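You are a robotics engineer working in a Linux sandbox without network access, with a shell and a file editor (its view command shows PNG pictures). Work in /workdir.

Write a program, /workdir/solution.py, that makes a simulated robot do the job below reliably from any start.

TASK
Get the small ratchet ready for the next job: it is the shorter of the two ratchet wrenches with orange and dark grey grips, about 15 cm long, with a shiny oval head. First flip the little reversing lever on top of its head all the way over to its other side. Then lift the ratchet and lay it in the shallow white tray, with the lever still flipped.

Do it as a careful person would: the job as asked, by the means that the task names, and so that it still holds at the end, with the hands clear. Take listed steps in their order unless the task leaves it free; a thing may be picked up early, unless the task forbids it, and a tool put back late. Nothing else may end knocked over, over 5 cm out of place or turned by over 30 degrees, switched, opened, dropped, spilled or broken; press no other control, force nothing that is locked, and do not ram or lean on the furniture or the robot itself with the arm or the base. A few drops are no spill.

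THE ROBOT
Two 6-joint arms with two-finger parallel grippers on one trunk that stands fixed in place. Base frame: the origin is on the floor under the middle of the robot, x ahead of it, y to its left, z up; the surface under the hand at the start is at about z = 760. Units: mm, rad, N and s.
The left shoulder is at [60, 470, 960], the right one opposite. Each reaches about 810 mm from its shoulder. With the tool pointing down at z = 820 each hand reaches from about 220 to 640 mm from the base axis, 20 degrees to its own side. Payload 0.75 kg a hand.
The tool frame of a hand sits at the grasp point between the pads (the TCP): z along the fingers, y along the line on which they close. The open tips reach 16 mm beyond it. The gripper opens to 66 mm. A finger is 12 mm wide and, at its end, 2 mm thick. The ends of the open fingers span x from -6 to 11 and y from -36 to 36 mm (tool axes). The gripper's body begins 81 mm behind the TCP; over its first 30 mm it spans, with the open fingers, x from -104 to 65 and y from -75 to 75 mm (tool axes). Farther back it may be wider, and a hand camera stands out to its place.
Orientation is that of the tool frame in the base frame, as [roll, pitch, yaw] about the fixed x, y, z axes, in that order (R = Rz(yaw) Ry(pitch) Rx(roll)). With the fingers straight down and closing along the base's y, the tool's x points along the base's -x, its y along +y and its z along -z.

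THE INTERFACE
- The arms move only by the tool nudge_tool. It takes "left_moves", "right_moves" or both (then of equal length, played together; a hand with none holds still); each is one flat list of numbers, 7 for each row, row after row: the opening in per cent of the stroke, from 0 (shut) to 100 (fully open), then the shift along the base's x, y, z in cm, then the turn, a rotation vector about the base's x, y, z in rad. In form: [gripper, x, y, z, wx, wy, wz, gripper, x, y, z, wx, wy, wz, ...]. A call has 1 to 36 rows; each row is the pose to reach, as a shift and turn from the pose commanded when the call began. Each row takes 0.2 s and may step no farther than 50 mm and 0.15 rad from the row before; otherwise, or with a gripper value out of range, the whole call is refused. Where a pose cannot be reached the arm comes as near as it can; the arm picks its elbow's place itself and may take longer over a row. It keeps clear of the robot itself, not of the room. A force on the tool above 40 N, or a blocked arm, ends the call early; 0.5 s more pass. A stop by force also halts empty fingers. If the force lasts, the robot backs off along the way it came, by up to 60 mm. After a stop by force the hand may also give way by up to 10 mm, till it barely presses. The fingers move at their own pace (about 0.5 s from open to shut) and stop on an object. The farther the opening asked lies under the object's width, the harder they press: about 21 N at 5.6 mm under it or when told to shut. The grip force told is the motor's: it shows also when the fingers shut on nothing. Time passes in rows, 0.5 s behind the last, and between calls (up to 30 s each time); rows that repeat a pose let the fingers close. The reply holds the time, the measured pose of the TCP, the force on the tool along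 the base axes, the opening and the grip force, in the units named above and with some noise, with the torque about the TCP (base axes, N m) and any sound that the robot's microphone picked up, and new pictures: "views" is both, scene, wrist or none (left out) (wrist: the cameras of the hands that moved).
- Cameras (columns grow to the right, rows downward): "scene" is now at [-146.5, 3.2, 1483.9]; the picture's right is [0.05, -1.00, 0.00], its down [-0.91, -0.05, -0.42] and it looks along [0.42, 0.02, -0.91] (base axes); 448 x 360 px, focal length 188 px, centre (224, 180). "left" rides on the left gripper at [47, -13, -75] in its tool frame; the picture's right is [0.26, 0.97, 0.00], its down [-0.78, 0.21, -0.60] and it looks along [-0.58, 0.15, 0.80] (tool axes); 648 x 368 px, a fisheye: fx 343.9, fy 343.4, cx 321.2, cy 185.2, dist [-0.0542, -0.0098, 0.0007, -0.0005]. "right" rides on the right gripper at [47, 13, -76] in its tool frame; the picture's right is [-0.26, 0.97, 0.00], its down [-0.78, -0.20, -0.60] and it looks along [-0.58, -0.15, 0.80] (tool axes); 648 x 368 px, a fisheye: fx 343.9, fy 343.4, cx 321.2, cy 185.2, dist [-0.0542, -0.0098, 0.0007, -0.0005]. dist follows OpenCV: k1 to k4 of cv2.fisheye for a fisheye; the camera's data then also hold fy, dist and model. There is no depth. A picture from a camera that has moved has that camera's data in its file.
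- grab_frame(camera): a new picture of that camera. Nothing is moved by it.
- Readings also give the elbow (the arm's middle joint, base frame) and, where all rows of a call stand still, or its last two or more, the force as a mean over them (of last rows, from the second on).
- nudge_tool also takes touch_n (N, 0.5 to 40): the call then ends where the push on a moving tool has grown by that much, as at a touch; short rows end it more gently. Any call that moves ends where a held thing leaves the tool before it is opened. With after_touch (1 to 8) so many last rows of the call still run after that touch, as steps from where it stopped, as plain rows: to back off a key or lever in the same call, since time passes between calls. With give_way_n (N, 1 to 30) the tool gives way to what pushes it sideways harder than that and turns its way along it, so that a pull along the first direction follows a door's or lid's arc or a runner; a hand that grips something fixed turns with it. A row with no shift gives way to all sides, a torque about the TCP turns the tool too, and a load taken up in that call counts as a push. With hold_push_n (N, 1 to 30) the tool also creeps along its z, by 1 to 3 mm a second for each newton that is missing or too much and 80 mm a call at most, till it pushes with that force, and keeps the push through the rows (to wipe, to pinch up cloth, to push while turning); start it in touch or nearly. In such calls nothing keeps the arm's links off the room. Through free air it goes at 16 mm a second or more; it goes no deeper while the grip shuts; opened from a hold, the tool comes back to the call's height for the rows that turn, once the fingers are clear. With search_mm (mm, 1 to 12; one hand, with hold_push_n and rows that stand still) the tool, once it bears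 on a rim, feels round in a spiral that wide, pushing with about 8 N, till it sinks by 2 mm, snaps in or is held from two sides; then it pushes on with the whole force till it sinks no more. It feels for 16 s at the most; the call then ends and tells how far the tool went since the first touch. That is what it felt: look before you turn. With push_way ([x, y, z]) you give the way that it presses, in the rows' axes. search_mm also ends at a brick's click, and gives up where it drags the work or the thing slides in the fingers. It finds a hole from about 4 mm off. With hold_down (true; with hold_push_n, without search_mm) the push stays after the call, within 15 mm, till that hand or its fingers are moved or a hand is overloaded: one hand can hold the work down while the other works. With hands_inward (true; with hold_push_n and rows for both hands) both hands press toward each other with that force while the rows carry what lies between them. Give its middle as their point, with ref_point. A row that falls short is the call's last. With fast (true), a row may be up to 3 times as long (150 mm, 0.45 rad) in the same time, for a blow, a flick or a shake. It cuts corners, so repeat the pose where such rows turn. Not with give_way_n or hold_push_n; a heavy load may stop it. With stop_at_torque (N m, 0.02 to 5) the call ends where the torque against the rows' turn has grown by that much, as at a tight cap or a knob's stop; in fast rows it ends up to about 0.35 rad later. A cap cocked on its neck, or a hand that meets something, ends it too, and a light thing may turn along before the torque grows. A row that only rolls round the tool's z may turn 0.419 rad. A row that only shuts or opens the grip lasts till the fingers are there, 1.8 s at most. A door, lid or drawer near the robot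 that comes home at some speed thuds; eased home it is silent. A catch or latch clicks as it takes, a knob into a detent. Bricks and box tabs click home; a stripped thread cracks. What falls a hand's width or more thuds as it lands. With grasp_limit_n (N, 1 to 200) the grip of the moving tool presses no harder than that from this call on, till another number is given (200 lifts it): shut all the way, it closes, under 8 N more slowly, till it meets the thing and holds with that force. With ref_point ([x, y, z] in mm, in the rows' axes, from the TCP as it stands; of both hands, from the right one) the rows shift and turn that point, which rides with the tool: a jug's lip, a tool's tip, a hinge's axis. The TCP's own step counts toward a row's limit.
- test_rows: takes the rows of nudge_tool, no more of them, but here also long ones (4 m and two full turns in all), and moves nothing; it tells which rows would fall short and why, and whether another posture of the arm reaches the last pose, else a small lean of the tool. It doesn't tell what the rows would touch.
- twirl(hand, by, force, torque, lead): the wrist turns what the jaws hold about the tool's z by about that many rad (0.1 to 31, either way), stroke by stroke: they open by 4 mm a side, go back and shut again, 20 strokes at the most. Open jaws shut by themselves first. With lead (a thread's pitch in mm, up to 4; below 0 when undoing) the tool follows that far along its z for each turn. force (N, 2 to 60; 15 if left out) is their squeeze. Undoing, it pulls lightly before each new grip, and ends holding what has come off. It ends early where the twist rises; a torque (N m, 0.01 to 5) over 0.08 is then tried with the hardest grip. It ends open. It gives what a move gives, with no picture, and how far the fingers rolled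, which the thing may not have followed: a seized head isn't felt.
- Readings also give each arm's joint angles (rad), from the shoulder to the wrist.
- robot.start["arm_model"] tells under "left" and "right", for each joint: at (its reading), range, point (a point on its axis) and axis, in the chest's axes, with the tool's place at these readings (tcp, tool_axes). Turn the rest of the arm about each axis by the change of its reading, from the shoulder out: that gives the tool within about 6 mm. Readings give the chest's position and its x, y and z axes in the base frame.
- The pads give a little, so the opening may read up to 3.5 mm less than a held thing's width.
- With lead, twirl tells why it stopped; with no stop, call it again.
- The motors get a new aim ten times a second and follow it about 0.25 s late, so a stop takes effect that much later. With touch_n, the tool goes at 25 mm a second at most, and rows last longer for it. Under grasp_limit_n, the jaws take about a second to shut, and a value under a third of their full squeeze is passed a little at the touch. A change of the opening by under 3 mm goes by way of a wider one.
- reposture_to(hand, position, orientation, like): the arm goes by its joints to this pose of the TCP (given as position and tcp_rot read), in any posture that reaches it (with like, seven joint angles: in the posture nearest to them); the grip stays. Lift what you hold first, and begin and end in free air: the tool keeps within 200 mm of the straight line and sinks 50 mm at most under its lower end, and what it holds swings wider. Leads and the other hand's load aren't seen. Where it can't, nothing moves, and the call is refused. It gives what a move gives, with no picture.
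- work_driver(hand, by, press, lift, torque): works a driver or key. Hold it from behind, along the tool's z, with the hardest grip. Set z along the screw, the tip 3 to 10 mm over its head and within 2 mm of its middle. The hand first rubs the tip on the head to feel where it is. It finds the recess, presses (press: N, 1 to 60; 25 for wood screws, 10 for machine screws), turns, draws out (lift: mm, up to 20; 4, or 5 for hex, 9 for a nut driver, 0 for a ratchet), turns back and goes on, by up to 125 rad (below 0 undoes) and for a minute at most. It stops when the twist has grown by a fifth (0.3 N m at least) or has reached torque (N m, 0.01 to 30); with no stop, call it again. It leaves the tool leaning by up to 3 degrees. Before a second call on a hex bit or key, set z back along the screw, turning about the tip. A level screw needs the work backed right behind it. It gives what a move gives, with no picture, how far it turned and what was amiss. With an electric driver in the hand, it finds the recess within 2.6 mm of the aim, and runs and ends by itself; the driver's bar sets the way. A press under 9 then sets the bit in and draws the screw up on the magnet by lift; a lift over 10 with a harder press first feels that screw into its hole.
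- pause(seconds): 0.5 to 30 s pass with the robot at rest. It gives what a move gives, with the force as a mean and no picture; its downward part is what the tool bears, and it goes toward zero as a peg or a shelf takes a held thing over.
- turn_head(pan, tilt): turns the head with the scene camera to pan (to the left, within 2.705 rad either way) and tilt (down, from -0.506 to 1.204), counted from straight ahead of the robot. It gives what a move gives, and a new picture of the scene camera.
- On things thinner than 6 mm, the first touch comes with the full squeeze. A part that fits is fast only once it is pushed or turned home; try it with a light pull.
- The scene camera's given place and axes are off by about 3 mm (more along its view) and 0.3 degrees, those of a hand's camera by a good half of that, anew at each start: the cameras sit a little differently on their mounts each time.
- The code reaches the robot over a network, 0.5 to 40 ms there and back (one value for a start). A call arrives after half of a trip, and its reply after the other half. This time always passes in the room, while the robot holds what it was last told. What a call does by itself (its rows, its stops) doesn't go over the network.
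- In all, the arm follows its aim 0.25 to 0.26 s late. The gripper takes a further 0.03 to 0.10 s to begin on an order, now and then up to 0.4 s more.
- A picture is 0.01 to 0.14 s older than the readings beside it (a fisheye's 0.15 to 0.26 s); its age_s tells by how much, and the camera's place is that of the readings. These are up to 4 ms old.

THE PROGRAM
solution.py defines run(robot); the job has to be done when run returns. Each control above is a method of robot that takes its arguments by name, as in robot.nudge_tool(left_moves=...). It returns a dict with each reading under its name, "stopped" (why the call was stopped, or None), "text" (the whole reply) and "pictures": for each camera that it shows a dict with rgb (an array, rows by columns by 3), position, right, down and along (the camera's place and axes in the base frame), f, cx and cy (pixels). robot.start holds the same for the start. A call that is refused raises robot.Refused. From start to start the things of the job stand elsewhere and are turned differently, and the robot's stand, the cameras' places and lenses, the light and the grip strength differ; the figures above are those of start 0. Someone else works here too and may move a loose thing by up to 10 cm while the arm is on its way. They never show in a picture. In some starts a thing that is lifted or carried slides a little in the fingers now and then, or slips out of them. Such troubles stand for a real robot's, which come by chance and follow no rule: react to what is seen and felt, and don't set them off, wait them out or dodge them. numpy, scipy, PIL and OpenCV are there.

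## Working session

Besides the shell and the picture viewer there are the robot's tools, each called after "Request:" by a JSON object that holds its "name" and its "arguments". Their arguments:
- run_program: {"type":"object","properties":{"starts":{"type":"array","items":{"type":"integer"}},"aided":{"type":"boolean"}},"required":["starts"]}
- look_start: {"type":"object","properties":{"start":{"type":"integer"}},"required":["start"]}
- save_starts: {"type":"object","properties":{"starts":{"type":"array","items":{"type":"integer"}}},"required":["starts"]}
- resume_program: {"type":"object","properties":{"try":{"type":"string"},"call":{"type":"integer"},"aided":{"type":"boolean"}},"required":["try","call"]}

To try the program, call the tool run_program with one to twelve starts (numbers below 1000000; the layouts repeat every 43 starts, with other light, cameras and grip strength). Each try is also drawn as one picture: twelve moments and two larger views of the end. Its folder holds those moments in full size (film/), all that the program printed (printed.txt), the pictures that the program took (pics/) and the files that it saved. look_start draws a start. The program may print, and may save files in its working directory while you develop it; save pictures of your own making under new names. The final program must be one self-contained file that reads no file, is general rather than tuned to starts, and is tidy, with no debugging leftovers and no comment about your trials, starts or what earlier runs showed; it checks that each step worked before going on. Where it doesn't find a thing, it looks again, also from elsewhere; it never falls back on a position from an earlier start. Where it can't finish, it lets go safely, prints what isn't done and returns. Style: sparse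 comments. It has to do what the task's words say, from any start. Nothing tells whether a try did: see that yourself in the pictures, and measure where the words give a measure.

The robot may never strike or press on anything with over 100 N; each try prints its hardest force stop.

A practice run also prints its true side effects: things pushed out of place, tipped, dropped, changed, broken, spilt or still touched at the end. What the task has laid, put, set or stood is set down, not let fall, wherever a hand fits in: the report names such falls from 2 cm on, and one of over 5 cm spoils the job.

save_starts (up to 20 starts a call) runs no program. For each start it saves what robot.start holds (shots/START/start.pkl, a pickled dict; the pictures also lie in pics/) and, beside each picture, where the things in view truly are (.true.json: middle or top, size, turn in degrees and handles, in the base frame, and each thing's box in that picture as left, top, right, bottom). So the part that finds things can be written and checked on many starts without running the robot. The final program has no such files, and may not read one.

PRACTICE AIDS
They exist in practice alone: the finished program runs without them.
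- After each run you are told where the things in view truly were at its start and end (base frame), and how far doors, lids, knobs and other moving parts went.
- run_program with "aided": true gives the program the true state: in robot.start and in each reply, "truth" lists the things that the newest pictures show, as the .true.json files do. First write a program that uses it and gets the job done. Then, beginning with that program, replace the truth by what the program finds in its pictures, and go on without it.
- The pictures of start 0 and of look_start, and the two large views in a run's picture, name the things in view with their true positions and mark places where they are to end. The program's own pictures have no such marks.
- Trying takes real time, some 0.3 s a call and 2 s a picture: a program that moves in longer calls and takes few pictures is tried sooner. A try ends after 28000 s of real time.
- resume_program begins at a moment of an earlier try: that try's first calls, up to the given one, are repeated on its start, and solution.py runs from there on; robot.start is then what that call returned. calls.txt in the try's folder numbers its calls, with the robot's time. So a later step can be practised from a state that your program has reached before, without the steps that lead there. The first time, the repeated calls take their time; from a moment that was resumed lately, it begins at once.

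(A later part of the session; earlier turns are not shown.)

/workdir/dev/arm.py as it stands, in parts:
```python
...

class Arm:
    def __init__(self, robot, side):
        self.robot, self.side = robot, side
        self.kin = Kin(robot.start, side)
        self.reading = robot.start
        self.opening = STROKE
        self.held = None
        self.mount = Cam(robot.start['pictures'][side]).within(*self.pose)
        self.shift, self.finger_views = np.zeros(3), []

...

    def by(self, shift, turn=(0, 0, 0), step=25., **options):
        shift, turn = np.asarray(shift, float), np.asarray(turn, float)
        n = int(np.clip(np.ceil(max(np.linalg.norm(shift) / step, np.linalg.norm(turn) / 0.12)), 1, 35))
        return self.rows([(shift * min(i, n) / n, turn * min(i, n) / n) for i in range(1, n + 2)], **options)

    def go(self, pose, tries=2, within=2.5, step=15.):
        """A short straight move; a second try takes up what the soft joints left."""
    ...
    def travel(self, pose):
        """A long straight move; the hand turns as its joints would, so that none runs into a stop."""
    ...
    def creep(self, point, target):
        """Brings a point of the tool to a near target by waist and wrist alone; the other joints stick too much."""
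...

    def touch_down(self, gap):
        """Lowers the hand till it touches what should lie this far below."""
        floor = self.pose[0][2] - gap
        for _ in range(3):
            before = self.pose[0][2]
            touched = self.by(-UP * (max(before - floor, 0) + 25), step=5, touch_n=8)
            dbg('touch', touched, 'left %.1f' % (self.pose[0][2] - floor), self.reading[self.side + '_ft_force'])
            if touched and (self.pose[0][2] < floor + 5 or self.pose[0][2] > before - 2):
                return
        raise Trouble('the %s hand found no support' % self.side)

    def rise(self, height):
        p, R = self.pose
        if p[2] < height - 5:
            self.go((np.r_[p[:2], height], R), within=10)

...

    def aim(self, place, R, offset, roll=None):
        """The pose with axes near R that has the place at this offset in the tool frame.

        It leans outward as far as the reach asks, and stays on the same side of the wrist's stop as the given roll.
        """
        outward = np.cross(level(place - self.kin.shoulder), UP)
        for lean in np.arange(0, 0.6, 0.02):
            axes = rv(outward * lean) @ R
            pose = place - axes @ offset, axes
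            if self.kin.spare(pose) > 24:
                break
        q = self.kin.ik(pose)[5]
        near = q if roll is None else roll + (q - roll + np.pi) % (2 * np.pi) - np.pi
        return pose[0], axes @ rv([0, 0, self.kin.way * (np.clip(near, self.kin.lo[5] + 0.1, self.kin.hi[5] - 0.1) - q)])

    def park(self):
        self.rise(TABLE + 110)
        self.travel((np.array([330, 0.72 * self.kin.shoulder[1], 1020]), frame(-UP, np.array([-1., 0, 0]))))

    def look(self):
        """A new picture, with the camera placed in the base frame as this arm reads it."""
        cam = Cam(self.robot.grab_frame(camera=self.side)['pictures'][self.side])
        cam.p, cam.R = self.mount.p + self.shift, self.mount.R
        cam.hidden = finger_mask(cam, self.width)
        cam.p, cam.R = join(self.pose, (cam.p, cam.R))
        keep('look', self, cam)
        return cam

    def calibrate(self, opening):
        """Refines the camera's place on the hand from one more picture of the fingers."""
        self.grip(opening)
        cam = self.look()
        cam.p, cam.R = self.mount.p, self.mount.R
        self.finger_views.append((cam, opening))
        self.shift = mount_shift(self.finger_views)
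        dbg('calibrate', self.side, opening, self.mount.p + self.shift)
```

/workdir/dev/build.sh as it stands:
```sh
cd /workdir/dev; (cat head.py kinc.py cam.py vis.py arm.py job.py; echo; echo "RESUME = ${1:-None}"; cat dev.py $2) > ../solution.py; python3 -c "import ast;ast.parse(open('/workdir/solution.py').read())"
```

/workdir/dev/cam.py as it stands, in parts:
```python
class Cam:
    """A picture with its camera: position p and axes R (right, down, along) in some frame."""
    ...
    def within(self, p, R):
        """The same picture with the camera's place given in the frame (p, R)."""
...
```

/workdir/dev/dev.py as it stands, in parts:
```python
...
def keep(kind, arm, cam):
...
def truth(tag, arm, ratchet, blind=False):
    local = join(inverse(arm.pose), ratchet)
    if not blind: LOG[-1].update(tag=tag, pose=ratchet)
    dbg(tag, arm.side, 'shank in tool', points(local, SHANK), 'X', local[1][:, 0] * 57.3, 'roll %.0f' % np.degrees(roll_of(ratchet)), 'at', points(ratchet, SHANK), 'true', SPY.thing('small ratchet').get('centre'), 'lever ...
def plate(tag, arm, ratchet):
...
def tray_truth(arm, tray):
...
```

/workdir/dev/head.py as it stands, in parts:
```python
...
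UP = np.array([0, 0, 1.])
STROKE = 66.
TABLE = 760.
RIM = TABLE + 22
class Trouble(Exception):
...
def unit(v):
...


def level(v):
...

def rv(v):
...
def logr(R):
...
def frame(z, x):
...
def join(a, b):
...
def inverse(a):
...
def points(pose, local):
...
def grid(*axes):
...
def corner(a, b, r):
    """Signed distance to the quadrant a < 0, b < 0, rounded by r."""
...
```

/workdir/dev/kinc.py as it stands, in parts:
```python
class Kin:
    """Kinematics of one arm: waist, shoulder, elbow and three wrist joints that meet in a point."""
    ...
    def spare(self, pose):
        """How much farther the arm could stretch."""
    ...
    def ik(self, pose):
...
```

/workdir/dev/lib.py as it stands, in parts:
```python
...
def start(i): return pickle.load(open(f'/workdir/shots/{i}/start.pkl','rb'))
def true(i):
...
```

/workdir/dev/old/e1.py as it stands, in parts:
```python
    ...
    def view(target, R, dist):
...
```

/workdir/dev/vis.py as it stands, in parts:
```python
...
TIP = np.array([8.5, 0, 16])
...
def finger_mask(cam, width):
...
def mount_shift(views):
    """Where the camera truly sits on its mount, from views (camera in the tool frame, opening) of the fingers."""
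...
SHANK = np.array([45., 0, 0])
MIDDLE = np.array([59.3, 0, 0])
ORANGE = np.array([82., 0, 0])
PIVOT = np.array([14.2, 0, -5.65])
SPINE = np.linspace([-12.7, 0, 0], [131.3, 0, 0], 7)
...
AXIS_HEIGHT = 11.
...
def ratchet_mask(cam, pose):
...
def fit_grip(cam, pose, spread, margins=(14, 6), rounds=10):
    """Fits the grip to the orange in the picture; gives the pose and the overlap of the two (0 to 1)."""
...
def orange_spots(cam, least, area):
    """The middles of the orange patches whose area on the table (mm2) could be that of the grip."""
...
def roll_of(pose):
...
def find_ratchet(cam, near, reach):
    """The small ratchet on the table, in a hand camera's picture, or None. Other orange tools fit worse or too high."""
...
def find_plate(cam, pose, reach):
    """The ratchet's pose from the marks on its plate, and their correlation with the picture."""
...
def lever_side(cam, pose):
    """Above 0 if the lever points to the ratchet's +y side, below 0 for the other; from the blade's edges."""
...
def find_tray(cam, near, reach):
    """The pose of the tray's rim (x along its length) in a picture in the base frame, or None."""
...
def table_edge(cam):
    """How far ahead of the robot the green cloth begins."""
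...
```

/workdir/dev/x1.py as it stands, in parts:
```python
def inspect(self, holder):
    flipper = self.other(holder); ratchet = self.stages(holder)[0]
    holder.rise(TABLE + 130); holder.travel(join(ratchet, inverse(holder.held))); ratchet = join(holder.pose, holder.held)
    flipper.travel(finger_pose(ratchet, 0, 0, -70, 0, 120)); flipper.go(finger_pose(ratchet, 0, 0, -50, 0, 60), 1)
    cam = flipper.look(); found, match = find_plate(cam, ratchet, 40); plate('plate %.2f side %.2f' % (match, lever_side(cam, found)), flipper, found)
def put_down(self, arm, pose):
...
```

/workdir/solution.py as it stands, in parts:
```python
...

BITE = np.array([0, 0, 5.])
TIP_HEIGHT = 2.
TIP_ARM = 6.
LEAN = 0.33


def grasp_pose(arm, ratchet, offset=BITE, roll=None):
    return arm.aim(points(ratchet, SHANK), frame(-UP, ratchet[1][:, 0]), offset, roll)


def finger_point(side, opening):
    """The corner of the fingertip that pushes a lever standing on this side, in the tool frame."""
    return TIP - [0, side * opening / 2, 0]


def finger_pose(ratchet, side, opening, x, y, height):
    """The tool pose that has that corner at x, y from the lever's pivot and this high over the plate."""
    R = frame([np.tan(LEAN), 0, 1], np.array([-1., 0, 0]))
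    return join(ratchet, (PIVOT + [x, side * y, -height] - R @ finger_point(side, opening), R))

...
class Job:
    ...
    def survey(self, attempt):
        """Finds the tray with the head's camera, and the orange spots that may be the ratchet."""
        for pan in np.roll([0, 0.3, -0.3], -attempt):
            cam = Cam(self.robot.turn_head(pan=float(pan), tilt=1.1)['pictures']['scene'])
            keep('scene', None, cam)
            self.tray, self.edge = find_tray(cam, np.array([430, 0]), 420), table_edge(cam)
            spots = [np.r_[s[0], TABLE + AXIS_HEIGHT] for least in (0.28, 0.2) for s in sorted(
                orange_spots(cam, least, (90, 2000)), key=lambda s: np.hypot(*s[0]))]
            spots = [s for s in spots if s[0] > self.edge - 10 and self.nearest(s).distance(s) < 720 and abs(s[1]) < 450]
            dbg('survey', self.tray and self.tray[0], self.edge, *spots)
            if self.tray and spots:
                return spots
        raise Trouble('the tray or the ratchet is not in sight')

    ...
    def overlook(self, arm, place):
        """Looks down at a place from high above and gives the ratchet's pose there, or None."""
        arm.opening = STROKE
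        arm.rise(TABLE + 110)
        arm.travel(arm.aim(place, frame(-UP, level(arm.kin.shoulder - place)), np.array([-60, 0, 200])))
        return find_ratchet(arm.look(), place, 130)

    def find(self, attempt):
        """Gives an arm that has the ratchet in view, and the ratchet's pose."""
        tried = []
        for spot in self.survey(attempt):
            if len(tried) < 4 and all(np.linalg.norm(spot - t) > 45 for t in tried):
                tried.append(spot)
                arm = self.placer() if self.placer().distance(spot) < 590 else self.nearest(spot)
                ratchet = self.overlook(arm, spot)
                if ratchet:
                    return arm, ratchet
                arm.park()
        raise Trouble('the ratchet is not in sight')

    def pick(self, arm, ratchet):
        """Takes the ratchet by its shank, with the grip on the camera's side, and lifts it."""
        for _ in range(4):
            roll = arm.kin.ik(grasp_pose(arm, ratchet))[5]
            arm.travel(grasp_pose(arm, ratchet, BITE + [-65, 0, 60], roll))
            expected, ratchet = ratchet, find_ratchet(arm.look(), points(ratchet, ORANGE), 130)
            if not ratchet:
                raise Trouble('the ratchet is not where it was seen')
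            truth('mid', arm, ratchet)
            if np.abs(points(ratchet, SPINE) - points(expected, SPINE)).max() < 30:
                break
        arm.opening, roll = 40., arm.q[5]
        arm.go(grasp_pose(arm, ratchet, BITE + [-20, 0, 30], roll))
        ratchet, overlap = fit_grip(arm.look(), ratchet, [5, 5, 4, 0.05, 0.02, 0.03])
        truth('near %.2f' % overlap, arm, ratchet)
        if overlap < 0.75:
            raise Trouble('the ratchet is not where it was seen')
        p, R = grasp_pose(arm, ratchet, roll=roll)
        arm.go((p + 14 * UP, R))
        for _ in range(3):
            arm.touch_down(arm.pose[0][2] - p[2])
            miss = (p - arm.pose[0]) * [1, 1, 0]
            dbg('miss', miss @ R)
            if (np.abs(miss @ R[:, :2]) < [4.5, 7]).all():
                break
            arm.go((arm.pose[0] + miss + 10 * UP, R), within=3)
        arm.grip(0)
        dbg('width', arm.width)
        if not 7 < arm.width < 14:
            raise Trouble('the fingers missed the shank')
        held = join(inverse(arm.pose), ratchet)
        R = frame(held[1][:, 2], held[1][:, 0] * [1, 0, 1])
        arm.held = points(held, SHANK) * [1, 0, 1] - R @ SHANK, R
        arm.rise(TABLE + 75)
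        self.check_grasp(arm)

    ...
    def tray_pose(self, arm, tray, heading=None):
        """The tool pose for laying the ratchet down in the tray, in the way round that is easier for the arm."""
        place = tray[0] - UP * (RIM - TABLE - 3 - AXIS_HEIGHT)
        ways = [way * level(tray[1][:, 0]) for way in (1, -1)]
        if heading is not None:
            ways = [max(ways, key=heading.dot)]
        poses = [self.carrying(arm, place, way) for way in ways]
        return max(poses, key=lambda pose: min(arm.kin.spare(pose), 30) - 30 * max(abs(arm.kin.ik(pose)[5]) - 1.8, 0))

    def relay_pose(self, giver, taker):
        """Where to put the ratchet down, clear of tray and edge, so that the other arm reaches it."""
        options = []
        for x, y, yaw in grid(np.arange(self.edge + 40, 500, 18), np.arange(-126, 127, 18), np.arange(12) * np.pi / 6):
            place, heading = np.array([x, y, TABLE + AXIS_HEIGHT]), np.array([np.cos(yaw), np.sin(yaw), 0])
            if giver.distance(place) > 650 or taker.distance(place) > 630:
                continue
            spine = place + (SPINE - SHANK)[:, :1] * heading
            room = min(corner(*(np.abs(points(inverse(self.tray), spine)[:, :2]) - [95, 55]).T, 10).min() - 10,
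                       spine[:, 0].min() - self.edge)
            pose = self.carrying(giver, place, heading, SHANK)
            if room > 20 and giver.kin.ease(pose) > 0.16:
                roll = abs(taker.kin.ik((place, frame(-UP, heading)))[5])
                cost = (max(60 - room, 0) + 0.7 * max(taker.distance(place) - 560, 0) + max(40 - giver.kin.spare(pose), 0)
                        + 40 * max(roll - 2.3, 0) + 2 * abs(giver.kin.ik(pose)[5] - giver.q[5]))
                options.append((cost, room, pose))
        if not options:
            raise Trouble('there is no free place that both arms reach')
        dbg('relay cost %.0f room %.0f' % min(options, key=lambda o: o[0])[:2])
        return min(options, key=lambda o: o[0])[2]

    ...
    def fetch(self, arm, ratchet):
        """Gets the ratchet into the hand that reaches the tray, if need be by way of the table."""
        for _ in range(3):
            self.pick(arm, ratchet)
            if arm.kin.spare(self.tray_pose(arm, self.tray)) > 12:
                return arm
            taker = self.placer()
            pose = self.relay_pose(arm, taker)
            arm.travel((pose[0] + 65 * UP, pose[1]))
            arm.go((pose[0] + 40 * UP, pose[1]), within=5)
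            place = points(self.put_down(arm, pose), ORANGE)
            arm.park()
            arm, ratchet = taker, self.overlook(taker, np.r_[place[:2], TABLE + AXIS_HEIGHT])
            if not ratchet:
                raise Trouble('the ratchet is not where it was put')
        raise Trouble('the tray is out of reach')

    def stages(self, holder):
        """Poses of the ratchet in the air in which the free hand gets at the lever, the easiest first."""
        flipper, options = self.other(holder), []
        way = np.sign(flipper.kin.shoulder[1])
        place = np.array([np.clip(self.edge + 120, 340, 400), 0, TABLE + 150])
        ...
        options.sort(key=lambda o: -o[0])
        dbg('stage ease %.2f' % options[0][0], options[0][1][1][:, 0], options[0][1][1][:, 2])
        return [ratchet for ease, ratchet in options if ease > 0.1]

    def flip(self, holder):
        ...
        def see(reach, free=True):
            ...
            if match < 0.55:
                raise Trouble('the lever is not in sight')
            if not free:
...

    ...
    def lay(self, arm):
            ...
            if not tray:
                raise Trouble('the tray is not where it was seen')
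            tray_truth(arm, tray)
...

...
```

```bash
cd /workdir/dev
python3 - <<'E'
s=open('arm.py').read()
old=s[s.index('class Arm:'):s.index('    def by(self')]
new='''class Body:
    """The robot, its latest readings and its two arms."""

    def __init__(self, robot):
        self.robot, self.reading = robot, robot.start
        self.arms = [Arm(self, side) for side in ('left', 'right')]

    def nudge(self, **call):
        self.reading = self.robot.nudge_tool(**call)
        for arm in self.arms:
            if arm.held and arm.width < 5:
                arm.held = None
                raise Trouble('the ratchet has slipped out of the fingers')

    def other(self, arm):
        return self.arms[arm is self.arms[0]]

    def nearest(self, place):
        return min(self.arms, key=lambda arm: arm.distance(place))

    def holder(self):
        return next((arm for arm in self.arms if arm.held), None)


class Arm:
    def __init__(self, body, side):
        self.body, self.side = body, side
        self.kin = Kin(body.reading, side)
        self.opening = STROKE
        self.held = self.view = None
        self.mount = Cam(body.reading['pictures'][side]).within(*self.pose)
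        self.shift, self.calibrated = np.zeros(3), False

    def read(self, name):
        return np.array(self.body.reading[self.side + '_' + name])

    @property
    def pose(self):
        return self.read('position'), Rot.from_euler('xyz', self.read('tcp_rot')).as_matrix()

    @property
    def q(self):
        return self.read('joint angles')[Kin.USED]

    @property
    def width(self):
        return float(self.read('gripper_width'))

    def distance(self, place):
        return np.linalg.norm(place[:2] - self.kin.shoulder[:2])

    def rows(self, steps, **options):
        """Plays (shift, turn) rows and tells whether they were stopped."""
        rows = [float(v) for d, w in steps for v in (self.opening / STROKE * 100, *(np.asarray(d) / 10), *w)]
        self.body.nudge(**{self.side + '_moves': rows}, **options)
        return bool(self.body.reading['stopped'])

'''
s=s.replace(old,new)
old=s[s.index('    def touch_down'):s.index('    def rise')]
new='''    def touch_down(self, floor):
        """Lowers the hand till it touches, which it should do at about this height."""
        for _ in range(3):
            before = self.pose[0][2]
            touched = self.by(-UP * (max(before - floor, 0) + 25), step=5, touch_n=8)
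            height = self.pose[0][2]
            dbg('touch', touched, 'left %.1f' % (height - floor), self.read('ft_force'))
            if touched and height < floor + (11 if height > before - 2 else 5):
                return
        raise Trouble('something is in the way of the %s hand' % self.side)

    def back_out(self, way):
        p, R = self.pose
        self.by(-way * R[:, 2], step=15)

'''
s=s.replace(old,new)
old=s[s.index('    def park'):]
new='''    def park(self):
        self.rise(TABLE + 110)
        x, z = (410, TABLE + 140) if self.held else (330, TABLE + 260)
        self.travel((np.array([x, 0.72 * self.kin.shoulder[1], z]), frame(-UP, np.array([-1., 0, 0]))))

    def look(self):
        """A new picture, with the camera placed in the base frame as this arm reads it."""
        cam = Cam(self.body.robot.grab_frame(camera=self.side)['pictures'][self.side])
        cam.p, cam.R = self.mount.p + self.shift, self.mount.R
        cam.hidden = finger_mask(cam, self.width)
        cam.p, cam.R = join(self.pose, (cam.p, cam.R))
        keep('look', self, cam)
        self.view = cam
        return cam

    def calibrate(self):
        """Finds the camera's true place on the hand from pictures of the fingers."""
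        views = [(self.mount, STROKE)]
        for opening in (25, 50, 36):
            self.grip(opening)
            cam = copy.copy(self.look())
            cam.p, cam.R = self.mount.p, self.mount.R
            views.append((cam, opening))
        self.shift, self.calibrated = mount_shift(views), True
        dbg('calibrate', self.side, self.mount.p + self.shift, *[mount_shift([v]) - self.shift for v in views])
'''
s=s.replace(old,new)
open('arm.py','w').write(s)
E
cat > job.py <<'E'


# ---------------------------------------------------------------- flipping the lever

class Flip:
    """One hand holds the ratchet in the air; a finger of the other pushes the lever over as its gripper closes."""
    OPENING = 36.
    GAP = 10.
    LEVER_ARM = 5.5
    AXES = frame([np.tan(0.33), 0, 1], np.array([-1., 0, 0]))

    def __init__(self, holder, flipper):
        self.holder, self.flipper = holder, flipper
        self.ratchet = None

    @classmethod
    def finger(cls, side):
        """The corner of the fingertip that pushes a lever standing on this side, in the tool frame."""
        return TIP - [0, side * cls.OPENING / 2, 0]

    @classmethod
    def stance(cls, ratchet, height, side=0):
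        """The tool pose with that corner this high over the plate; from afar it stays back, to keep the plate in view."""
        x = cls.LEVER_ARM - 1.15 * np.clip(height - 14, 0, 52)
        return join(ratchet, (PIVOT + [x, side * cls.GAP, -height] - cls.AXES @ cls.finger(side), cls.AXES))

    def stages(self, place):
        """Poses of the ratchet at this place in which the free hand gets at the lever, the easiest first."""
        options, way = [], np.sign(self.flipper.kin.shoulder[1])
        for azimuth, slope, spin in grid([-0.35, 0, 0.35], np.arange(0, 1.1, 0.22), np.arange(24) * np.pi / 12):
            normal = np.array([np.sin(azimuth) * np.cos(slope), way * np.cos(azimuth) * np.cos(slope), np.sin(slope)])
            R = frame(-normal, UP) @ rv([0, 0, spin])
            ratchet = place - R @ SHANK, R
            poses = [(self.holder, join(ratchet, inverse(self.holder.held)))]
            poses += [(self.flipper, self.stance(ratchet, height)) for height in (0, 130)]
            ease = min(min(arm.kin.ease(pose), (lowest(pose) - RIM - 20) / 50) for arm, pose in poses)
            sweep = abs(np.cross(UP, self.flipper.kin.wrist(poses[1][1])) @ normal) / 500
            options.append((min(ease, sweep), ratchet))
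        dbg('stage ease %.2f' % max(o[0] for o in options))
        return [ratchet for ease, ratchet in sorted(options, key=lambda o: -o[0]) if ease > 0.1]

    def see(self, reach):
        """Updates the ratchet's pose from a new picture and gives the evidence for the lever's side."""
        cam = self.flipper.look()
        found, match = find_plate(cam, self.ratchet, reach)
        if match < 0.85 and reach < 40:
            found, match = max((found, match), find_plate(cam, self.ratchet, 40), key=lambda f: f[1])
        side = lever_side(cam, found)
        plate('plate %.2f side %.2f' % (match, side), self.flipper, found)
        if match < 0.75:
            raise Trouble('the lever is not in sight')
        old, new = (points(pose, PIVOT) - cam.p for pose in (self.ratchet, found))
        if reach > 12 or np.linalg.norm(new - old) > 8:
            self.ratchet = found
        else:
            depth = np.interp(match, [0.75, 0.9], [np.linalg.norm(old), np.linalg.norm(new)])
            R = rv(0.4 * logr(found[1] @ self.ratchet[1].T)) @ self.ratchet[1]
            self.ratchet = cam.p + depth * unit(new) - R @ PIVOT, R
        return side

    def fingertip(self, side):
        """Where that corner is: along the ratchet from the pivot, out to this side, and over the plate."""
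        tip = points(self.flipper.pose, TIP - [0, side * self.flipper.width / 2, 0])
        return (points(inverse(self.ratchet), tip) - PIVOT) * [1, side, -1]

    def approach(self, stage):
        """Brings the two hands together and tells on which side the lever stands."""
        holder, flipper = self.holder, self.flipper
        holder.rise(TABLE + 130)
        holder.travel(join(stage, inverse(holder.held)))
        holder.go(join(stage, inverse(holder.held)), within=6)
        holder.check_grasp()
        self.ratchet = join(holder.pose, holder.held)
        flipper.opening = self.OPENING
        flipper.travel(self.stance(self.ratchet, 140))
        flipper.go(self.stance(self.ratchet, 70), within=6)
        if not flipper.calibrated:
            flipper.calibrate()
            flipper.grip(self.OPENING)
        evidence = self.see(40) / 2
        for height in (42, 23):
            flipper.go(self.stance(self.ratchet, height), step=10)
            evidence += self.see(15)
        return 1 if evidence > 0 else -1

    def line_up(self, side, height):
        """Sets the fingertip beside the lever's blade, this high over the plate."""
        for over in (13, 6.5, height, height, height, height):
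            goal = np.array([self.LEVER_ARM, self.GAP, over])
            if over > 10:
                self.flipper.go(self.stance(self.ratchet, over, side), step=10)
            else:
                self.flipper.creep(self.finger(side), points(self.ratchet, PIVOT + goal * [1, side, -1]))
            self.see(10 if over > 10 else 6)
            miss = np.abs(self.fingertip(side) - goal)
            if over == height and (miss < [1.5, 2, 0.9]).all():
                return
        if (miss > [2.5, 3, 1.6]).any():
            raise Trouble('the fingertip does not come to the lever')

    def push(self, side, height):
        """Pushes the lever away from this side, and tells whether it has reached its stop."""
        self.line_up(side, height)
        gap, clicked = self.fingertip(side)[1], False
        for beyond in (1.5, 3.5, 5.5):
            self.flipper.grip(self.OPENING - 2 * (gap + beyond))
            if clicked:
                break
            clicked = 'click' in str(self.flipper.body.reading.get('heard'))
        self.see(6)
        _, out, over = self.fingertip(side)
        self.flipper.grip(self.OPENING)
        self.flipper.go(self.stance(self.ratchet, 23, side), 1, step=10)
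        evidence = -side * self.see(15)
        dbg('pushed', clicked, 'out %.1f over %.1f evidence %.2f' % (out, over, evidence))
        return evidence > -0.4 if clicked else evidence > 0.2 and out < 0 and over < 3.5

    def finish(self, side):
        if not any(self.push(side, height) for height in (1.8, 0.7, -0.3)):
            raise Trouble('the lever has not gone over')
        self.flipper.go(self.stance(self.ratchet, 140), 1, step=25)
        self.flipper.park()


# ---------------------------------------------------------------- the job

class Job:
    def __init__(self, robot):
        self.robot, self.body = robot, Body(robot)
        self.tray = self.edge = self.first_side = None
        self.flipped = self.laid = False
        self.tried_stages = []

    def survey(self, attempt):
        """Finds the tray with the head's camera, and the orange spots that may be the ratchet."""
        for pan in np.roll([0, 0.3, -0.3], -attempt):
            cam = Cam(self.robot.turn_head(pan=float(pan), tilt=1.1)['pictures']['scene'])
            keep('scene', None, cam)
            tray, self.edge = find_tray(cam, np.array([430, 0]), 420), table_edge(cam)
            spots = [s for least in (0.28, 0.2) for s in sorted(orange_spots(cam, least, (90, 2000)), key=lambda s: np.hypot(*s[:2]))]
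            spots = [s for s in spots if s[0] > self.edge - 10 and self.body.nearest(s).distance(s) < 720 and abs(s[1]) < 450]
            dbg('survey', tray and tray[0], self.edge, *spots)
            if tray and (spots or self.body.holder()):
                self.tray = tray
                return spots
        raise Trouble('the tray or the ratchet is not in sight')

    def placer(self):
        return self.body.nearest(self.tray[0])

    def overlook(self, arm, place):
        """Looks down at a place from high above and gives the ratchet's pose there, or None."""
        arm.opening = STROKE
        arm.rise(TABLE + 110)
        arm.travel(arm.aim(place, frame(-UP, level(arm.kin.shoulder - place)), np.array([-60, 0, 195])))
        return find_ratchet(arm.look(), place, 130)

    def find(self, spots):
        """Gives an arm that has the ratchet in view, and the ratchet's pose."""
        tried = []
        for spot in spots:
            if len(tried) < 4 and all(np.linalg.norm(spot - t) > 45 for t in tried):
                tried.append(spot)
                arm = self.placer() if self.placer().distance(spot) < 590 else self.body.nearest(spot)
                ratchet = self.overlook(arm, spot)
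                if ratchet:
                    return arm, ratchet
                arm.park()
        raise Trouble('the ratchet is not in sight')

    def pick(self, arm, ratchet):
        """Takes the ratchet by its shank, with the grip on the camera's side, and lifts it."""
        for _ in range(4):
            wrist = arm.kin.ik(arm.grasp_pose(ratchet))[5]
            arm.travel(arm.grasp_pose(ratchet, [-65, 0, 60], wrist))
            expected, ratchet = ratchet, find_ratchet(arm.look(), points(ratchet, ORANGE), 130)
            if not ratchet:
                raise Trouble('the ratchet is not where it was seen')
            truth('mid', arm, ratchet)
            if np.abs(points(ratchet, SPINE) - points(expected, SPINE)).max() < 30:
                break
        on_side, wrist = abs(roll_of(ratchet)) > 1.4, arm.q[5]
        arm.opening = 26. if on_side else 34.
        arm.go(arm.grasp_pose(ratchet, [-20, 0, 30], wrist))
        ratchet, overlap = fit_grip(arm.look(), ratchet, [5, 5, 4, 0.05, 0.02, 0.03])
        truth('near %.2f' % overlap, arm, ratchet)
        if overlap < 0.75:
            raise Trouble('the ratchet is not where it was seen')
        p, R = arm.grasp_pose(ratchet, wrist=wrist)
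        arm.go((p + 14 * UP, R))
        self.flipped, self.laid, self.tried_stages = False, False, []
        for _ in range(3):
            arm.touch_down(p[2])
            miss = (p - arm.pose[0]) * [1, 1, 0]
            dbg('miss', miss @ R)
            if (np.abs(miss @ R[:, :2]) < [4.5, arm.opening / 2 - 10]).all():
                break
            arm.go((arm.pose[0] + miss + 10 * UP, R), within=3)
        if on_side:
            arm.grip(15)
            arm.touch_down(p[2])
        arm.grip(0)
        dbg('width', arm.width)
        if not 7 < arm.width < 14:
            raise Trouble('the fingers missed the shank')
        arm.held = between_pads(join(inverse(arm.pose), ratchet))
        arm.rise(TABLE + 75)
        arm.check_grasp()

    def tray_pose(self, arm, tray, heading=None):
        """The tool pose for laying the ratchet down in the tray, in the way round that is easier for the arm.

        The hand leans so that the ratchet settles where its weight doesn't push the lever back.
        """
        roll = hand_roll(arm.held)
        way = np.sign(roll - 0.17 * (self.first_side or 0))
        lean = way * np.clip(0.96 - way * roll, 0, 0.42)
        tails = [end * level(tray[1][:, 0]) for end in (1, -1)]
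        if heading is not None:
            tails = [max(tails, key=heading.dot)]
        middle = tray[0] - UP * (RIM - TABLE - 3 - AXIS_HEIGHT)
        poses = [arm.carrying(MIDDLE, middle + 16 * way * np.cross(UP, tail), tail, lean) for tail in tails]
        return max(poses, key=lambda pose: min(arm.kin.spare(pose), 30) - 30 * max(abs(arm.kin.ik(pose)[5]) - 1.8, 0))

    def table_pose(self, giver, taker):
        """Where to put the ratchet down, clear of tray and edge, so that the taker reaches it."""
        options = []
        for x, y, yaw in grid(self.edge + np.arange(40, 230, 18), np.arange(-126, 127, 18), np.arange(12) * np.pi / 6):
            place, tail = np.array([x, y, TABLE + AXIS_HEIGHT]), np.array([np.cos(yaw), np.sin(yaw), 0])
            if giver.distance(place) > 650 or taker.distance(place) > 630:
                continue
            spine = place + (SPINE - SHANK)[:, :1] * tail
            room = min(corner(*(np.abs(points(inverse(self.tray), spine)[:, :2]) - [95, 55]).T, 10).min() - 10,
                       spine[:, 0].min() - self.edge, self.edge + 290 - spine[:, 0].max())
            pose = giver.carrying(SHANK, place, tail)
            if room > 20 and giver.kin.ease(pose) > 0.16:
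                wrist = abs(taker.kin.ik((place, frame(-UP, tail)))[5])
                cost = (max(60 - room, 0) + 0.7 * max(taker.distance(place) - 560, 0) + max(40 - giver.kin.spare(pose), 0)
                        + 40 * max(wrist - 2.3, 0) + 2 * abs(giver.kin.ik(pose)[5] - giver.q[5]))
                options.append((cost, room, pose))
        if not options:
            raise Trouble('there is no free place for the ratchet on the table')
        dbg('relay cost %.0f room %.0f' % min(options, key=lambda o: o[0])[:2])
        return min(options, key=lambda o: o[0])[2]

    def set_on_table(self, giver, taker):
        p, R = self.table_pose(giver, taker)
        giver.rise(TABLE + 75)
        giver.travel((p + 65 * UP, R))
        giver.go((p + 40 * UP, R), within=5)
        ratchet = giver.put_down(p[2], 32)
        giver.park()
        return points(ratchet, ORANGE)

    def relay(self, giver):
        """Passes the ratchet by way of the table to the hand nearest the tray, which may be the same one."""
        taker = self.placer()
        ratchet = self.overlook(taker, self.set_on_table(giver, taker))
        if not ratchet:
            raise Trouble('the ratchet is not where it was put')
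        self.pick(taker, ratchet)

    def stage(self, holder):
        """A pose for flipping that has not been tried with this grasp, or None."""
        if abs(points(holder.held, SHANK)[0]) > 10 or abs(hand_roll(holder.held)) > 1.6 or len(self.tried_stages) > 1:
            return None
        place = np.array([np.clip(self.edge + 120, 340, 400), 0, TABLE + 150])
        for pose in Flip(holder, self.body.other(holder)).stages(place):
            if all(np.linalg.norm(logr(pose[1] @ R.T)) > 0.45 for R in self.tried_stages):
                return pose

    def flip(self, holder, stage):
        self.tried_stages.append(stage[1])
        flip = Flip(holder, self.body.other(holder))
        side = flip.approach(stage)
        self.first_side = self.first_side or side
        flip.finish(self.first_side)
        self.flipped = True

    def lay(self, arm):
        heading = None
        for back, height, reach in ((95, 110, 130), (85, 58, 60)):
            p, R = self.tray_pose(arm, self.tray, heading)
            heading = R[:, 0]
            arm.travel(arm.aim(p, frame(-UP, heading), np.array([-back, 0, height])))
            arm.check_grasp()
            arm.view.hidden |= ratchet_mask(arm.view, join(arm.pose, arm.held))
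            tray = find_tray(arm.view, self.tray[0], reach)
            if not tray:
                raise Trouble('the tray is not where it was seen')
            self.tray = tray
            tray_truth(arm, tray)
        p, R = self.tray_pose(arm, self.tray, heading)
        if arm.kin.spare((p, R)) < 4:
            raise Trouble('the tray is out of reach')
        arm.go((p + 45 * UP, R))
        arm.put_down(p[2], 24)
        self.laid = True
        arm.opening = STROKE
        arm.travel(arm.aim(self.tray[0], frame(-UP, heading), np.array([-95, 0, 130])))
        if not self.in_tray(arm, find_ratchet(arm.look(), p, 130)):
            raise Trouble('the ratchet is not seen in the tray')

    def in_tray(self, arm, ratchet):
        """Whether the ratchet lies within the tray in this hand's last picture."""
        tray = ratchet and find_tray(arm.view, points(ratchet, MIDDLE), 80)
        if not tray:
            return False
        eye, grip = arm.view.p, points(ratchet, ORANGE)
        ends = points(ratchet, SPINE[::6]) + (grip - eye) * (tray[0][2] - 8 - grip[2]) / (grip[2] - eye[2])
        dbg('in tray', points(inverse(tray), ends).ravel(), 'roll %.0f' % np.degrees(roll_of(ratchet)))
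        return (np.abs(points(inverse(tray), ends)[:, :2]) < [94, 48]).all()

    def withdraw(self):
        """Parks both hands, the empty ones first."""
        for arm in sorted(self.body.arms, key=lambda arm: (bool(arm.held), -arm.opening)):
            if not arm.held and arm.pose[0][2] < TABLE + 200:
                arm.grip(max(arm.opening, 24))
                arm.back_out(70)
            arm.park()

    def work(self, attempt):
        spots = self.survey(attempt)
        if not self.body.holder():
            arm, ratchet = self.find(spots)
            if self.laid and self.in_tray(arm, ratchet):
                return
            self.pick(arm, ratchet)
        for _ in range(3):
            holder = self.body.holder()
            if holder.kin.spare(self.tray_pose(holder, self.tray)) > 12:
                stage = not self.flipped and self.stage(holder)
                if stage:
                    self.flip(holder, stage)
                if self.flipped:
                    return self.lay(holder)
            self.relay(holder)
        raise Trouble('no grasp serves for both lever and tray')

    def attempt(self, step, *arguments):
        try:
            step(*arguments)
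            return True
        except (Trouble, self.robot.Refused) as trouble:
            print('Trouble:', trouble)
            return False

    def do(self):
        done = any(self.attempt(self.withdraw) and self.attempt(self.work, n) for n in range(9))
        holder = self.body.holder()
        if holder:
            self.attempt(self.set_on_table, holder, holder)
        self.attempt(self.withdraw)
        if not done:
            print('Not done:', 'laying the ratchet in the tray' if self.flipped else
                  'flipping the lever, and laying the ratchet in the tray')


def run(robot):
    Job(robot).do()
E
cat >> arm.py <<'E'

    def grasp_pose(self, ratchet, back=(0, 0, 0), wrist=None):
        """From above; over a ratchet on its side the hand leans toward the socket, which leaves the lever free."""
        tail, roll = level(ratchet[1][:, 0]), roll_of(ratchet)
        lean = np.sign(roll) * np.clip(abs(roll) - 1.35, 0, 0.42)
        return self.aim(points(ratchet, SHANK), rv(tail * lean) @ frame(-UP, tail), BITE + back, wrist)

    def check_grasp(self):
        """Measures how the ratchet sits in the fingers."""
        cam, shank, best = self.look(), points(self.held, SHANK), (0.65, self.held)
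        for droop in (0, -0.3, 0.3, -0.6, 0.6):
            R = rv([0, droop, 0]) @ self.held[1]
            ratchet, overlap = fit_grip(cam, join(self.pose, (shank - R @ SHANK, R)), [6, 2, 4, 0.15, 0.1, 0.05])
            truth('held %.2f' % overlap, self, ratchet)
            if overlap > best[0]:
                best = overlap, join(inverse(self.pose), ratchet)
            if overlap > 0.85:
                break
        self.held = best[1]

    def carrying(self, point, place, tail, lean=0.):
        """The tool pose that has the held ratchet level, with a point of it at the place."""
        R = rv(tail * lean) @ frame(-UP, tail) @ frame(self.held[1][:, 0], UP)[:, [2, 1, 0]].T * 1
        return place - R @ points(self.held, point), R

    def put_down(self, floor, opening):
        """Lowers the ratchet till it rests, lets go, and gives its pose."""
        self.touch_down(floor)
        ratchet, self.held = join(self.pose, self.held), None
        truth('down', self, ratchet, True)
        self.grip(opening)
        self.back_out(45)
        self.rise(TABLE + 75)
        return ratchet
E
python3 - <<'E'
s=open('/workdir/dev/arm.py').read()
s=s.replace("""        R = rv(tail * lean) @ frame(-UP, tail) @ frame(self.held[1][:, 0], UP)[:, [2, 1, 0]].T * 1
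""","""        R = rv(tail * lean) @ frame(tail, -UP) @ frame(self.held[1][:, 0], UP).T
""")
s=s.replace('''class Body:''','''BITE = np.array([0, 0, 5.])


def lowest(tool):
    """The height of the lowest corner of the gripper's body."""
    return points(tool, [*grid([-104, 75], [-80, 80], [-70, -140]), [0, 0, -260]])[:, 2].min()


def hand_roll(held):
    """How far the held ratchet's socket points away from the wrist."""
    return np.arctan2(held[1][1, 2], -held[1][2, 2])


def between_pads(held):
    R = frame(held[1][:, 2], held[1][:, 0] * [1, 0, 1])
    return points(held, SHANK) * [1, 0, 1] - R @ SHANK, R


class Body:''')
s=s.replace("def aim(self, place, R, offset, roll=None)","def aim(self, place, R, offset, wrist=None)").replace("as the given roll","as the given angle").replace("near = q if roll is None else roll + (q - roll + np.pi)","near = q if wrist is None else wrist + (q - wrist + np.pi)")
open('/workdir/dev/arm.py','w').write(s)
E
cat > t7.py <<'E'
exec(open('lib.py').read())
for f in ('arm','job'): exec(open(f+'.py').read())
def dbg(*a): print('   ',*a,end='')
class Rb: pass
ROLL=float(sys.argv[1]) if len(sys.argv)>1 else -.46
for i in list(range(43)):
    s=start(i); r,t=true(i); rb=Rb(); rb.start=s; job=Job(rb); cam=Cam(s['pictures']['scene']); job.edge=table_edge(cam)
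    job.tray=(np.r_[t['centre'][:2],RIM],rv([0,0,np.radians(t['yaw'])])); a=np.radians(r['yaw'])
    R=rv([0,0,a])@rv([ROLL,0,0]); rat=np.array(r['centre'])-R@MIDDLE,R; spot=points(rat,ORANGE)
    arm=job.placer() if job.placer().distance(spot)<590 else job.body.nearest(spot)
    print(i,end=' '); t0=time.time()
    for k in range(3):
        g=arm.grasp_pose(rat); arm.held=join(inverse(g),rat)
        v=arm.grasp_pose(rat,[-65,0,60],arm.kin.ik(g)[5])
        print(arm.side,'lean %d/%d'%(np.degrees(np.arccos(-g[1][2,2])),np.degrees(np.arccos(-v[1][2,2]))),'ease %.2f'%arm.kin.ease(g),'hr %d'%np.degrees(hand_roll(arm.held)),end=' ')
        tp=job.tray_pose(arm,job.tray)
        if arm.kin.spare(tp)>12:
            L=join(inverse(job.tray),join(tp,arm.held))
            print('tray ease %.2f roll %d sock %d'%(arm.kin.ease(tp),np.degrees(roll_of(L)),abs(points(L,[0,0,48])[1])),end=''); break
        pose=job.table_pose(arm,job.placer()); rat=join(pose,arm.held); print('',points(rat,SHANK)[:2].round(),end=' '); arm=job.placer()
        R=frame(UP,rat[1][:,0])@rv([ROLL,0,0]); rat=points(rat,SHANK)-R@SHANK,R
    job.stage(arm); print(' %.1fs'%(time.time()-t0))
E
python3 t7.py
```

```text
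0 right lean 3/0 ease 0.16 hr -26 tray ease 0.59 roll -50 sock 20    stage ease 0.56 0.3s
1 left lean 0/0 ease 0.38 hr -26     relay cost 4 room 71 [311.  18.] right lean 0/0 ease 0.31 hr -26 tray ease 0.16 roll -50 sock 20    stage ease 0.58 0.4s
2 right lean 0/0 ease 0.31 hr -26 tray ease 0.37 roll -50 sock 20    stage ease 0.61 0.1s
3 left lean 0/0 ease 0.46 hr -26     relay cost 7 room 58 [266.  36.] right lean 0/0 ease 0.32 hr -26 tray ease 0.38 roll -50 sock 20    stage ease 0.61 0.4s
4 left lean 0/14 ease 0.17 hr -26     relay cost 6 room 58 [302.  18.] right lean 0/0 ease 0.32 hr -26 tray ease 0.19 roll -50 sock 20    stage ease 0.56 0.4s
5 left lean 0/0 ease 0.42 hr -26     relay cost 6 room 57 [347.   0.] right lean 0/0 ease 0.30 hr -26 tray ease 0.46 roll -50 sock 20    stage ease 0.58 0.4s
6 right lean 5/0 ease 0.15 hr -21 tray ease 0.47 roll -45 sock 18    stage ease 0.52 0.1s
7 left lean 0/0 ease 0.49 hr -26     relay cost 0 room 61 [353.   0.] right lean 0/0 ease 0.29 hr -26 tray ease 0.54 roll -50 sock 20    stage ease 0.61 0.5s
8 right lean 0/0 ease 0.47 hr -26 tray ease 0.49 roll -50 sock 20    stage ease 0.61 0.1s
9 left lean 0/0 ease 0.58 hr -26     relay cost 3 room 65 [347.   0.] right lean 0/0 ease 0.30 hr -26 tray ease 0.25 roll -50 sock 20    stage ease 0.58 0.4s
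10 left lean 0/0 ease 0.40 hr -26     relay cost 6 room 67 [365.   0.] right lean 0/5 ease 0.26 hr -26 tray ease 0.43 roll -50 sock 20    stage ease 0.58 0.4s
11 left lean 0/0 ease 0.41 hr -26 tray ease 0.41 roll -50 sock 20    stage ease 0.56 0.1s
12 right lean 0/0 ease 0.20 hr -26 tray ease 0.60 roll -50 sock 20    stage ease 0.61 0.2s
13 left lean 0/0 ease 0.58 hr -26     relay cost 0 room 62 [356.   0.] right lean 0/0 ease 0.28 hr -26 tray ease 0.29 roll -50 sock 20    stage ease 0.61 0.4s
14 left lean 0/0 ease 0.25 hr -26     relay cost 3 room 69 [323.  18.] right lean 0/0 ease 0.29 hr -26 tray ease 0.18 roll -50 sock 20    stage ease 0.61 0.4s
15 left lean 0/0 ease 0.50 hr -26 tray ease 0.20 roll -50 sock 20    stage ease 0.56 0.2s
16 left lean 0/0 ease 0.58 hr -26     relay cost 3 room 69 [326.  18.] right lean 0/0 ease 0.28 hr -26 tray ease 0.10 roll -50 sock 20    stage ease 0.61 0.4s
17 left lean 0/0 ease 0.58 hr -26     relay cost 6 room 58 [296.  36.] right lean 0/0 ease 0.27 hr -26 tray ease 0.39 roll -50 sock 20    stage ease 0.57 0.4s
18 left lean 0/0 ease 0.57 hr -26     relay cost 2 room 69 [353.   0.] right lean 0/2 ease 0.29 hr -26 tray ease 0.34 roll -50 sock 20    stage ease 0.56 0.4s
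19 left lean 0/0 ease 0.56 hr -26     relay cost 10 room 58 [347.  18.] right lean 0/0 ease 0.23 hr -26 tray ease 0.29 roll -50 sock 20    stage ease 0.49 0.3s
20 left lean 0/0 ease 0.51 hr -26     relay cost 6 room 58 [299.  36.] right lean 0/0 ease 0.26 hr -26 tray ease 0.46 roll -50 sock 20    stage ease 0.56 0.4s
21 left lean 0/0 ease 0.47 hr -26     relay cost 3 room 76 [362.   0.] right lean 0/0 ease 0.27 hr -26 tray ease 0.40 roll -50 sock 20    stage ease 0.49 0.3s
22 left lean 9/5 ease 0.15 hr -35     relay cost 34 room 56 [386.  36.] right lean 5/5 ease 0.15 hr -20 tray ease 0.50 roll -44 sock 17    stage ease 0.48 0.4s
23 right lean 0/0 ease 0.29 hr -26 tray ease 0.61 roll -50 sock 20    stage ease 0.57 0.1s
24 left lean 0/12 ease 0.20 hr -26     relay cost 6 room 58 [290.  36.] right lean 0/0 ease 0.28 hr -26 tray ease 0.17 roll -50 sock 20    stage ease 0.58 0.4s
25 left lean 0/0 ease 0.27 hr -26     relay cost 0 room 68 [359.   0.] right lean 0/0 ease 0.27 hr -26 tray ease 0.58 roll -50 sock 20    stage ease 0.61 0.5s
26 left lean 0/0 ease 0.42 hr -26 tray ease 0.16 roll -50 sock 20    stage ease 0.56 0.2s
27 left lean 0/0 ease 0.52 hr -26     relay cost 4 room 62 [356.   0.] right lean 0/0 ease 0.28 hr -26 tray ease 0.33 roll -50 sock 20    stage ease 0.56 0.4s
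28 left lean 0/0 ease 0.41 hr -26     relay cost 24 room 40 [275.  36.] right lean 0/0 ease 0.30 hr -26 tray ease 0.24 roll -50 sock 20    stage ease 0.58 0.4s
29 left lean 12/2 ease 0.16 hr -36     relay cost 1 room 73 [389. -18.] right lean 0/0 ease 0.27 hr -26 tray ease 0.45 roll -50 sock 20    stage ease 0.56 0.4s
30 left lean 0/0 ease 0.49 hr -26     relay cost 6 room 55 [368.   0.] right lean 0/0 ease 0.25 hr -26 tray ease 0.39 roll -50 sock 20    stage ease 0.57 0.4s
31 left lean 0/0 ease 0.52 hr -26     relay cost 14 room 54 [350.  18.] right lean 0/0 ease 0.23 hr -26 tray ease 0.55 roll -50 sock 20    stage ease 0.49 0.3s
32 left lean 0/0 ease 0.48 hr -26     relay cost 0 room 62 [365.   0.] right lean 0/0 ease 0.26 hr -26 tray ease 0.46 roll -50 sock 20    stage ease 0.61 0.4s
33 left lean 2/4 ease 0.17 hr -24     relay cost 0 room 62 [356.  -0.] right lean 0/0 ease 0.28 hr -26 tray ease 0.40 roll -50 sock 20    stage ease 0.61 0.4s
34 left lean 0/0 ease 0.37 hr -26     relay cost 6 room 58 [302.  18.] right lean 0/0 ease 0.32 hr -26 tray ease 0.53 roll -50 sock 20    stage ease 0.56 0.4s
35 left lean 0/0 ease 0.56 hr -26 tray ease 0.36 roll -50 sock 20    stage ease 0.56 0.2s
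36 left lean 0/4 ease 0.32 hr -26     relay cost 6 room 58 [296.  36.] right lean 0/0 ease 0.27 hr -26 tray ease 0.33 roll -50 sock 20    stage ease 0.57 0.4s
37 left lean 0/0 ease 0.32 hr -26     relay cost 5 room 58 [368.   0.] right lean 0/4 ease 0.25 hr -26 tray ease 0.04 roll -50 sock 20    stage ease 0.57 0.3s
38 left lean 0/0 ease 0.33 hr -26     relay cost 1 room 62 [362.   0.] right lean 0/0 ease 0.27 hr -26 tray ease 0.37 roll -50 sock 20    stage ease 0.61 0.4s
39 left lean 0/0 ease 0.55 hr -26     relay cost 1 room 60 [347.   0.] right lean 0/2 ease 0.30 hr -26 tray ease 0.44 roll -50 sock 20    stage ease 0.58 0.4s
40 left lean 0/0 ease 0.60 hr -26     relay cost 6 room 58 [290.  36.] right lean 0/0 ease 0.28 hr -26 tray ease 0.57 roll -50 sock 20    stage ease 0.58 0.4s
41 left lean 0/0 ease 0.49 hr -26     relay cost 33 room 30 [326.   0.] right lean 0/0 ease 0.34 hr -26 tray ease 0.28 roll -50 sock 20    stage ease 0.49 0.3s
42 right lean 0/0 ease 0.17 hr -26 tray ease 0.48 roll -50 sock 20    stage ease 0.61 0.1s
```

```bash
cd /workdir/dev
python3 - <<'E'
s=open('job.py').read()
s=s.replace("""        p, R = self.tray_pose(arm, self.tray, heading)
        if arm.kin.spare((p, R)) < 4:
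            raise Trouble('the tray is out of reach')
""","""        p, R = arm.aim(*self.tray_pose(arm, self.tray, heading), np.zeros(3))
""")
s=s.replace("if holder.kin.spare(self.tray_pose(holder, self.tray)) > 12:","if holder is self.placer() or holder.kin.spare(self.tray_pose(holder, self.tray)) > 20:")
open('job.py','w').write(s)
E
sh build.sh
```

```text
(no output)
```

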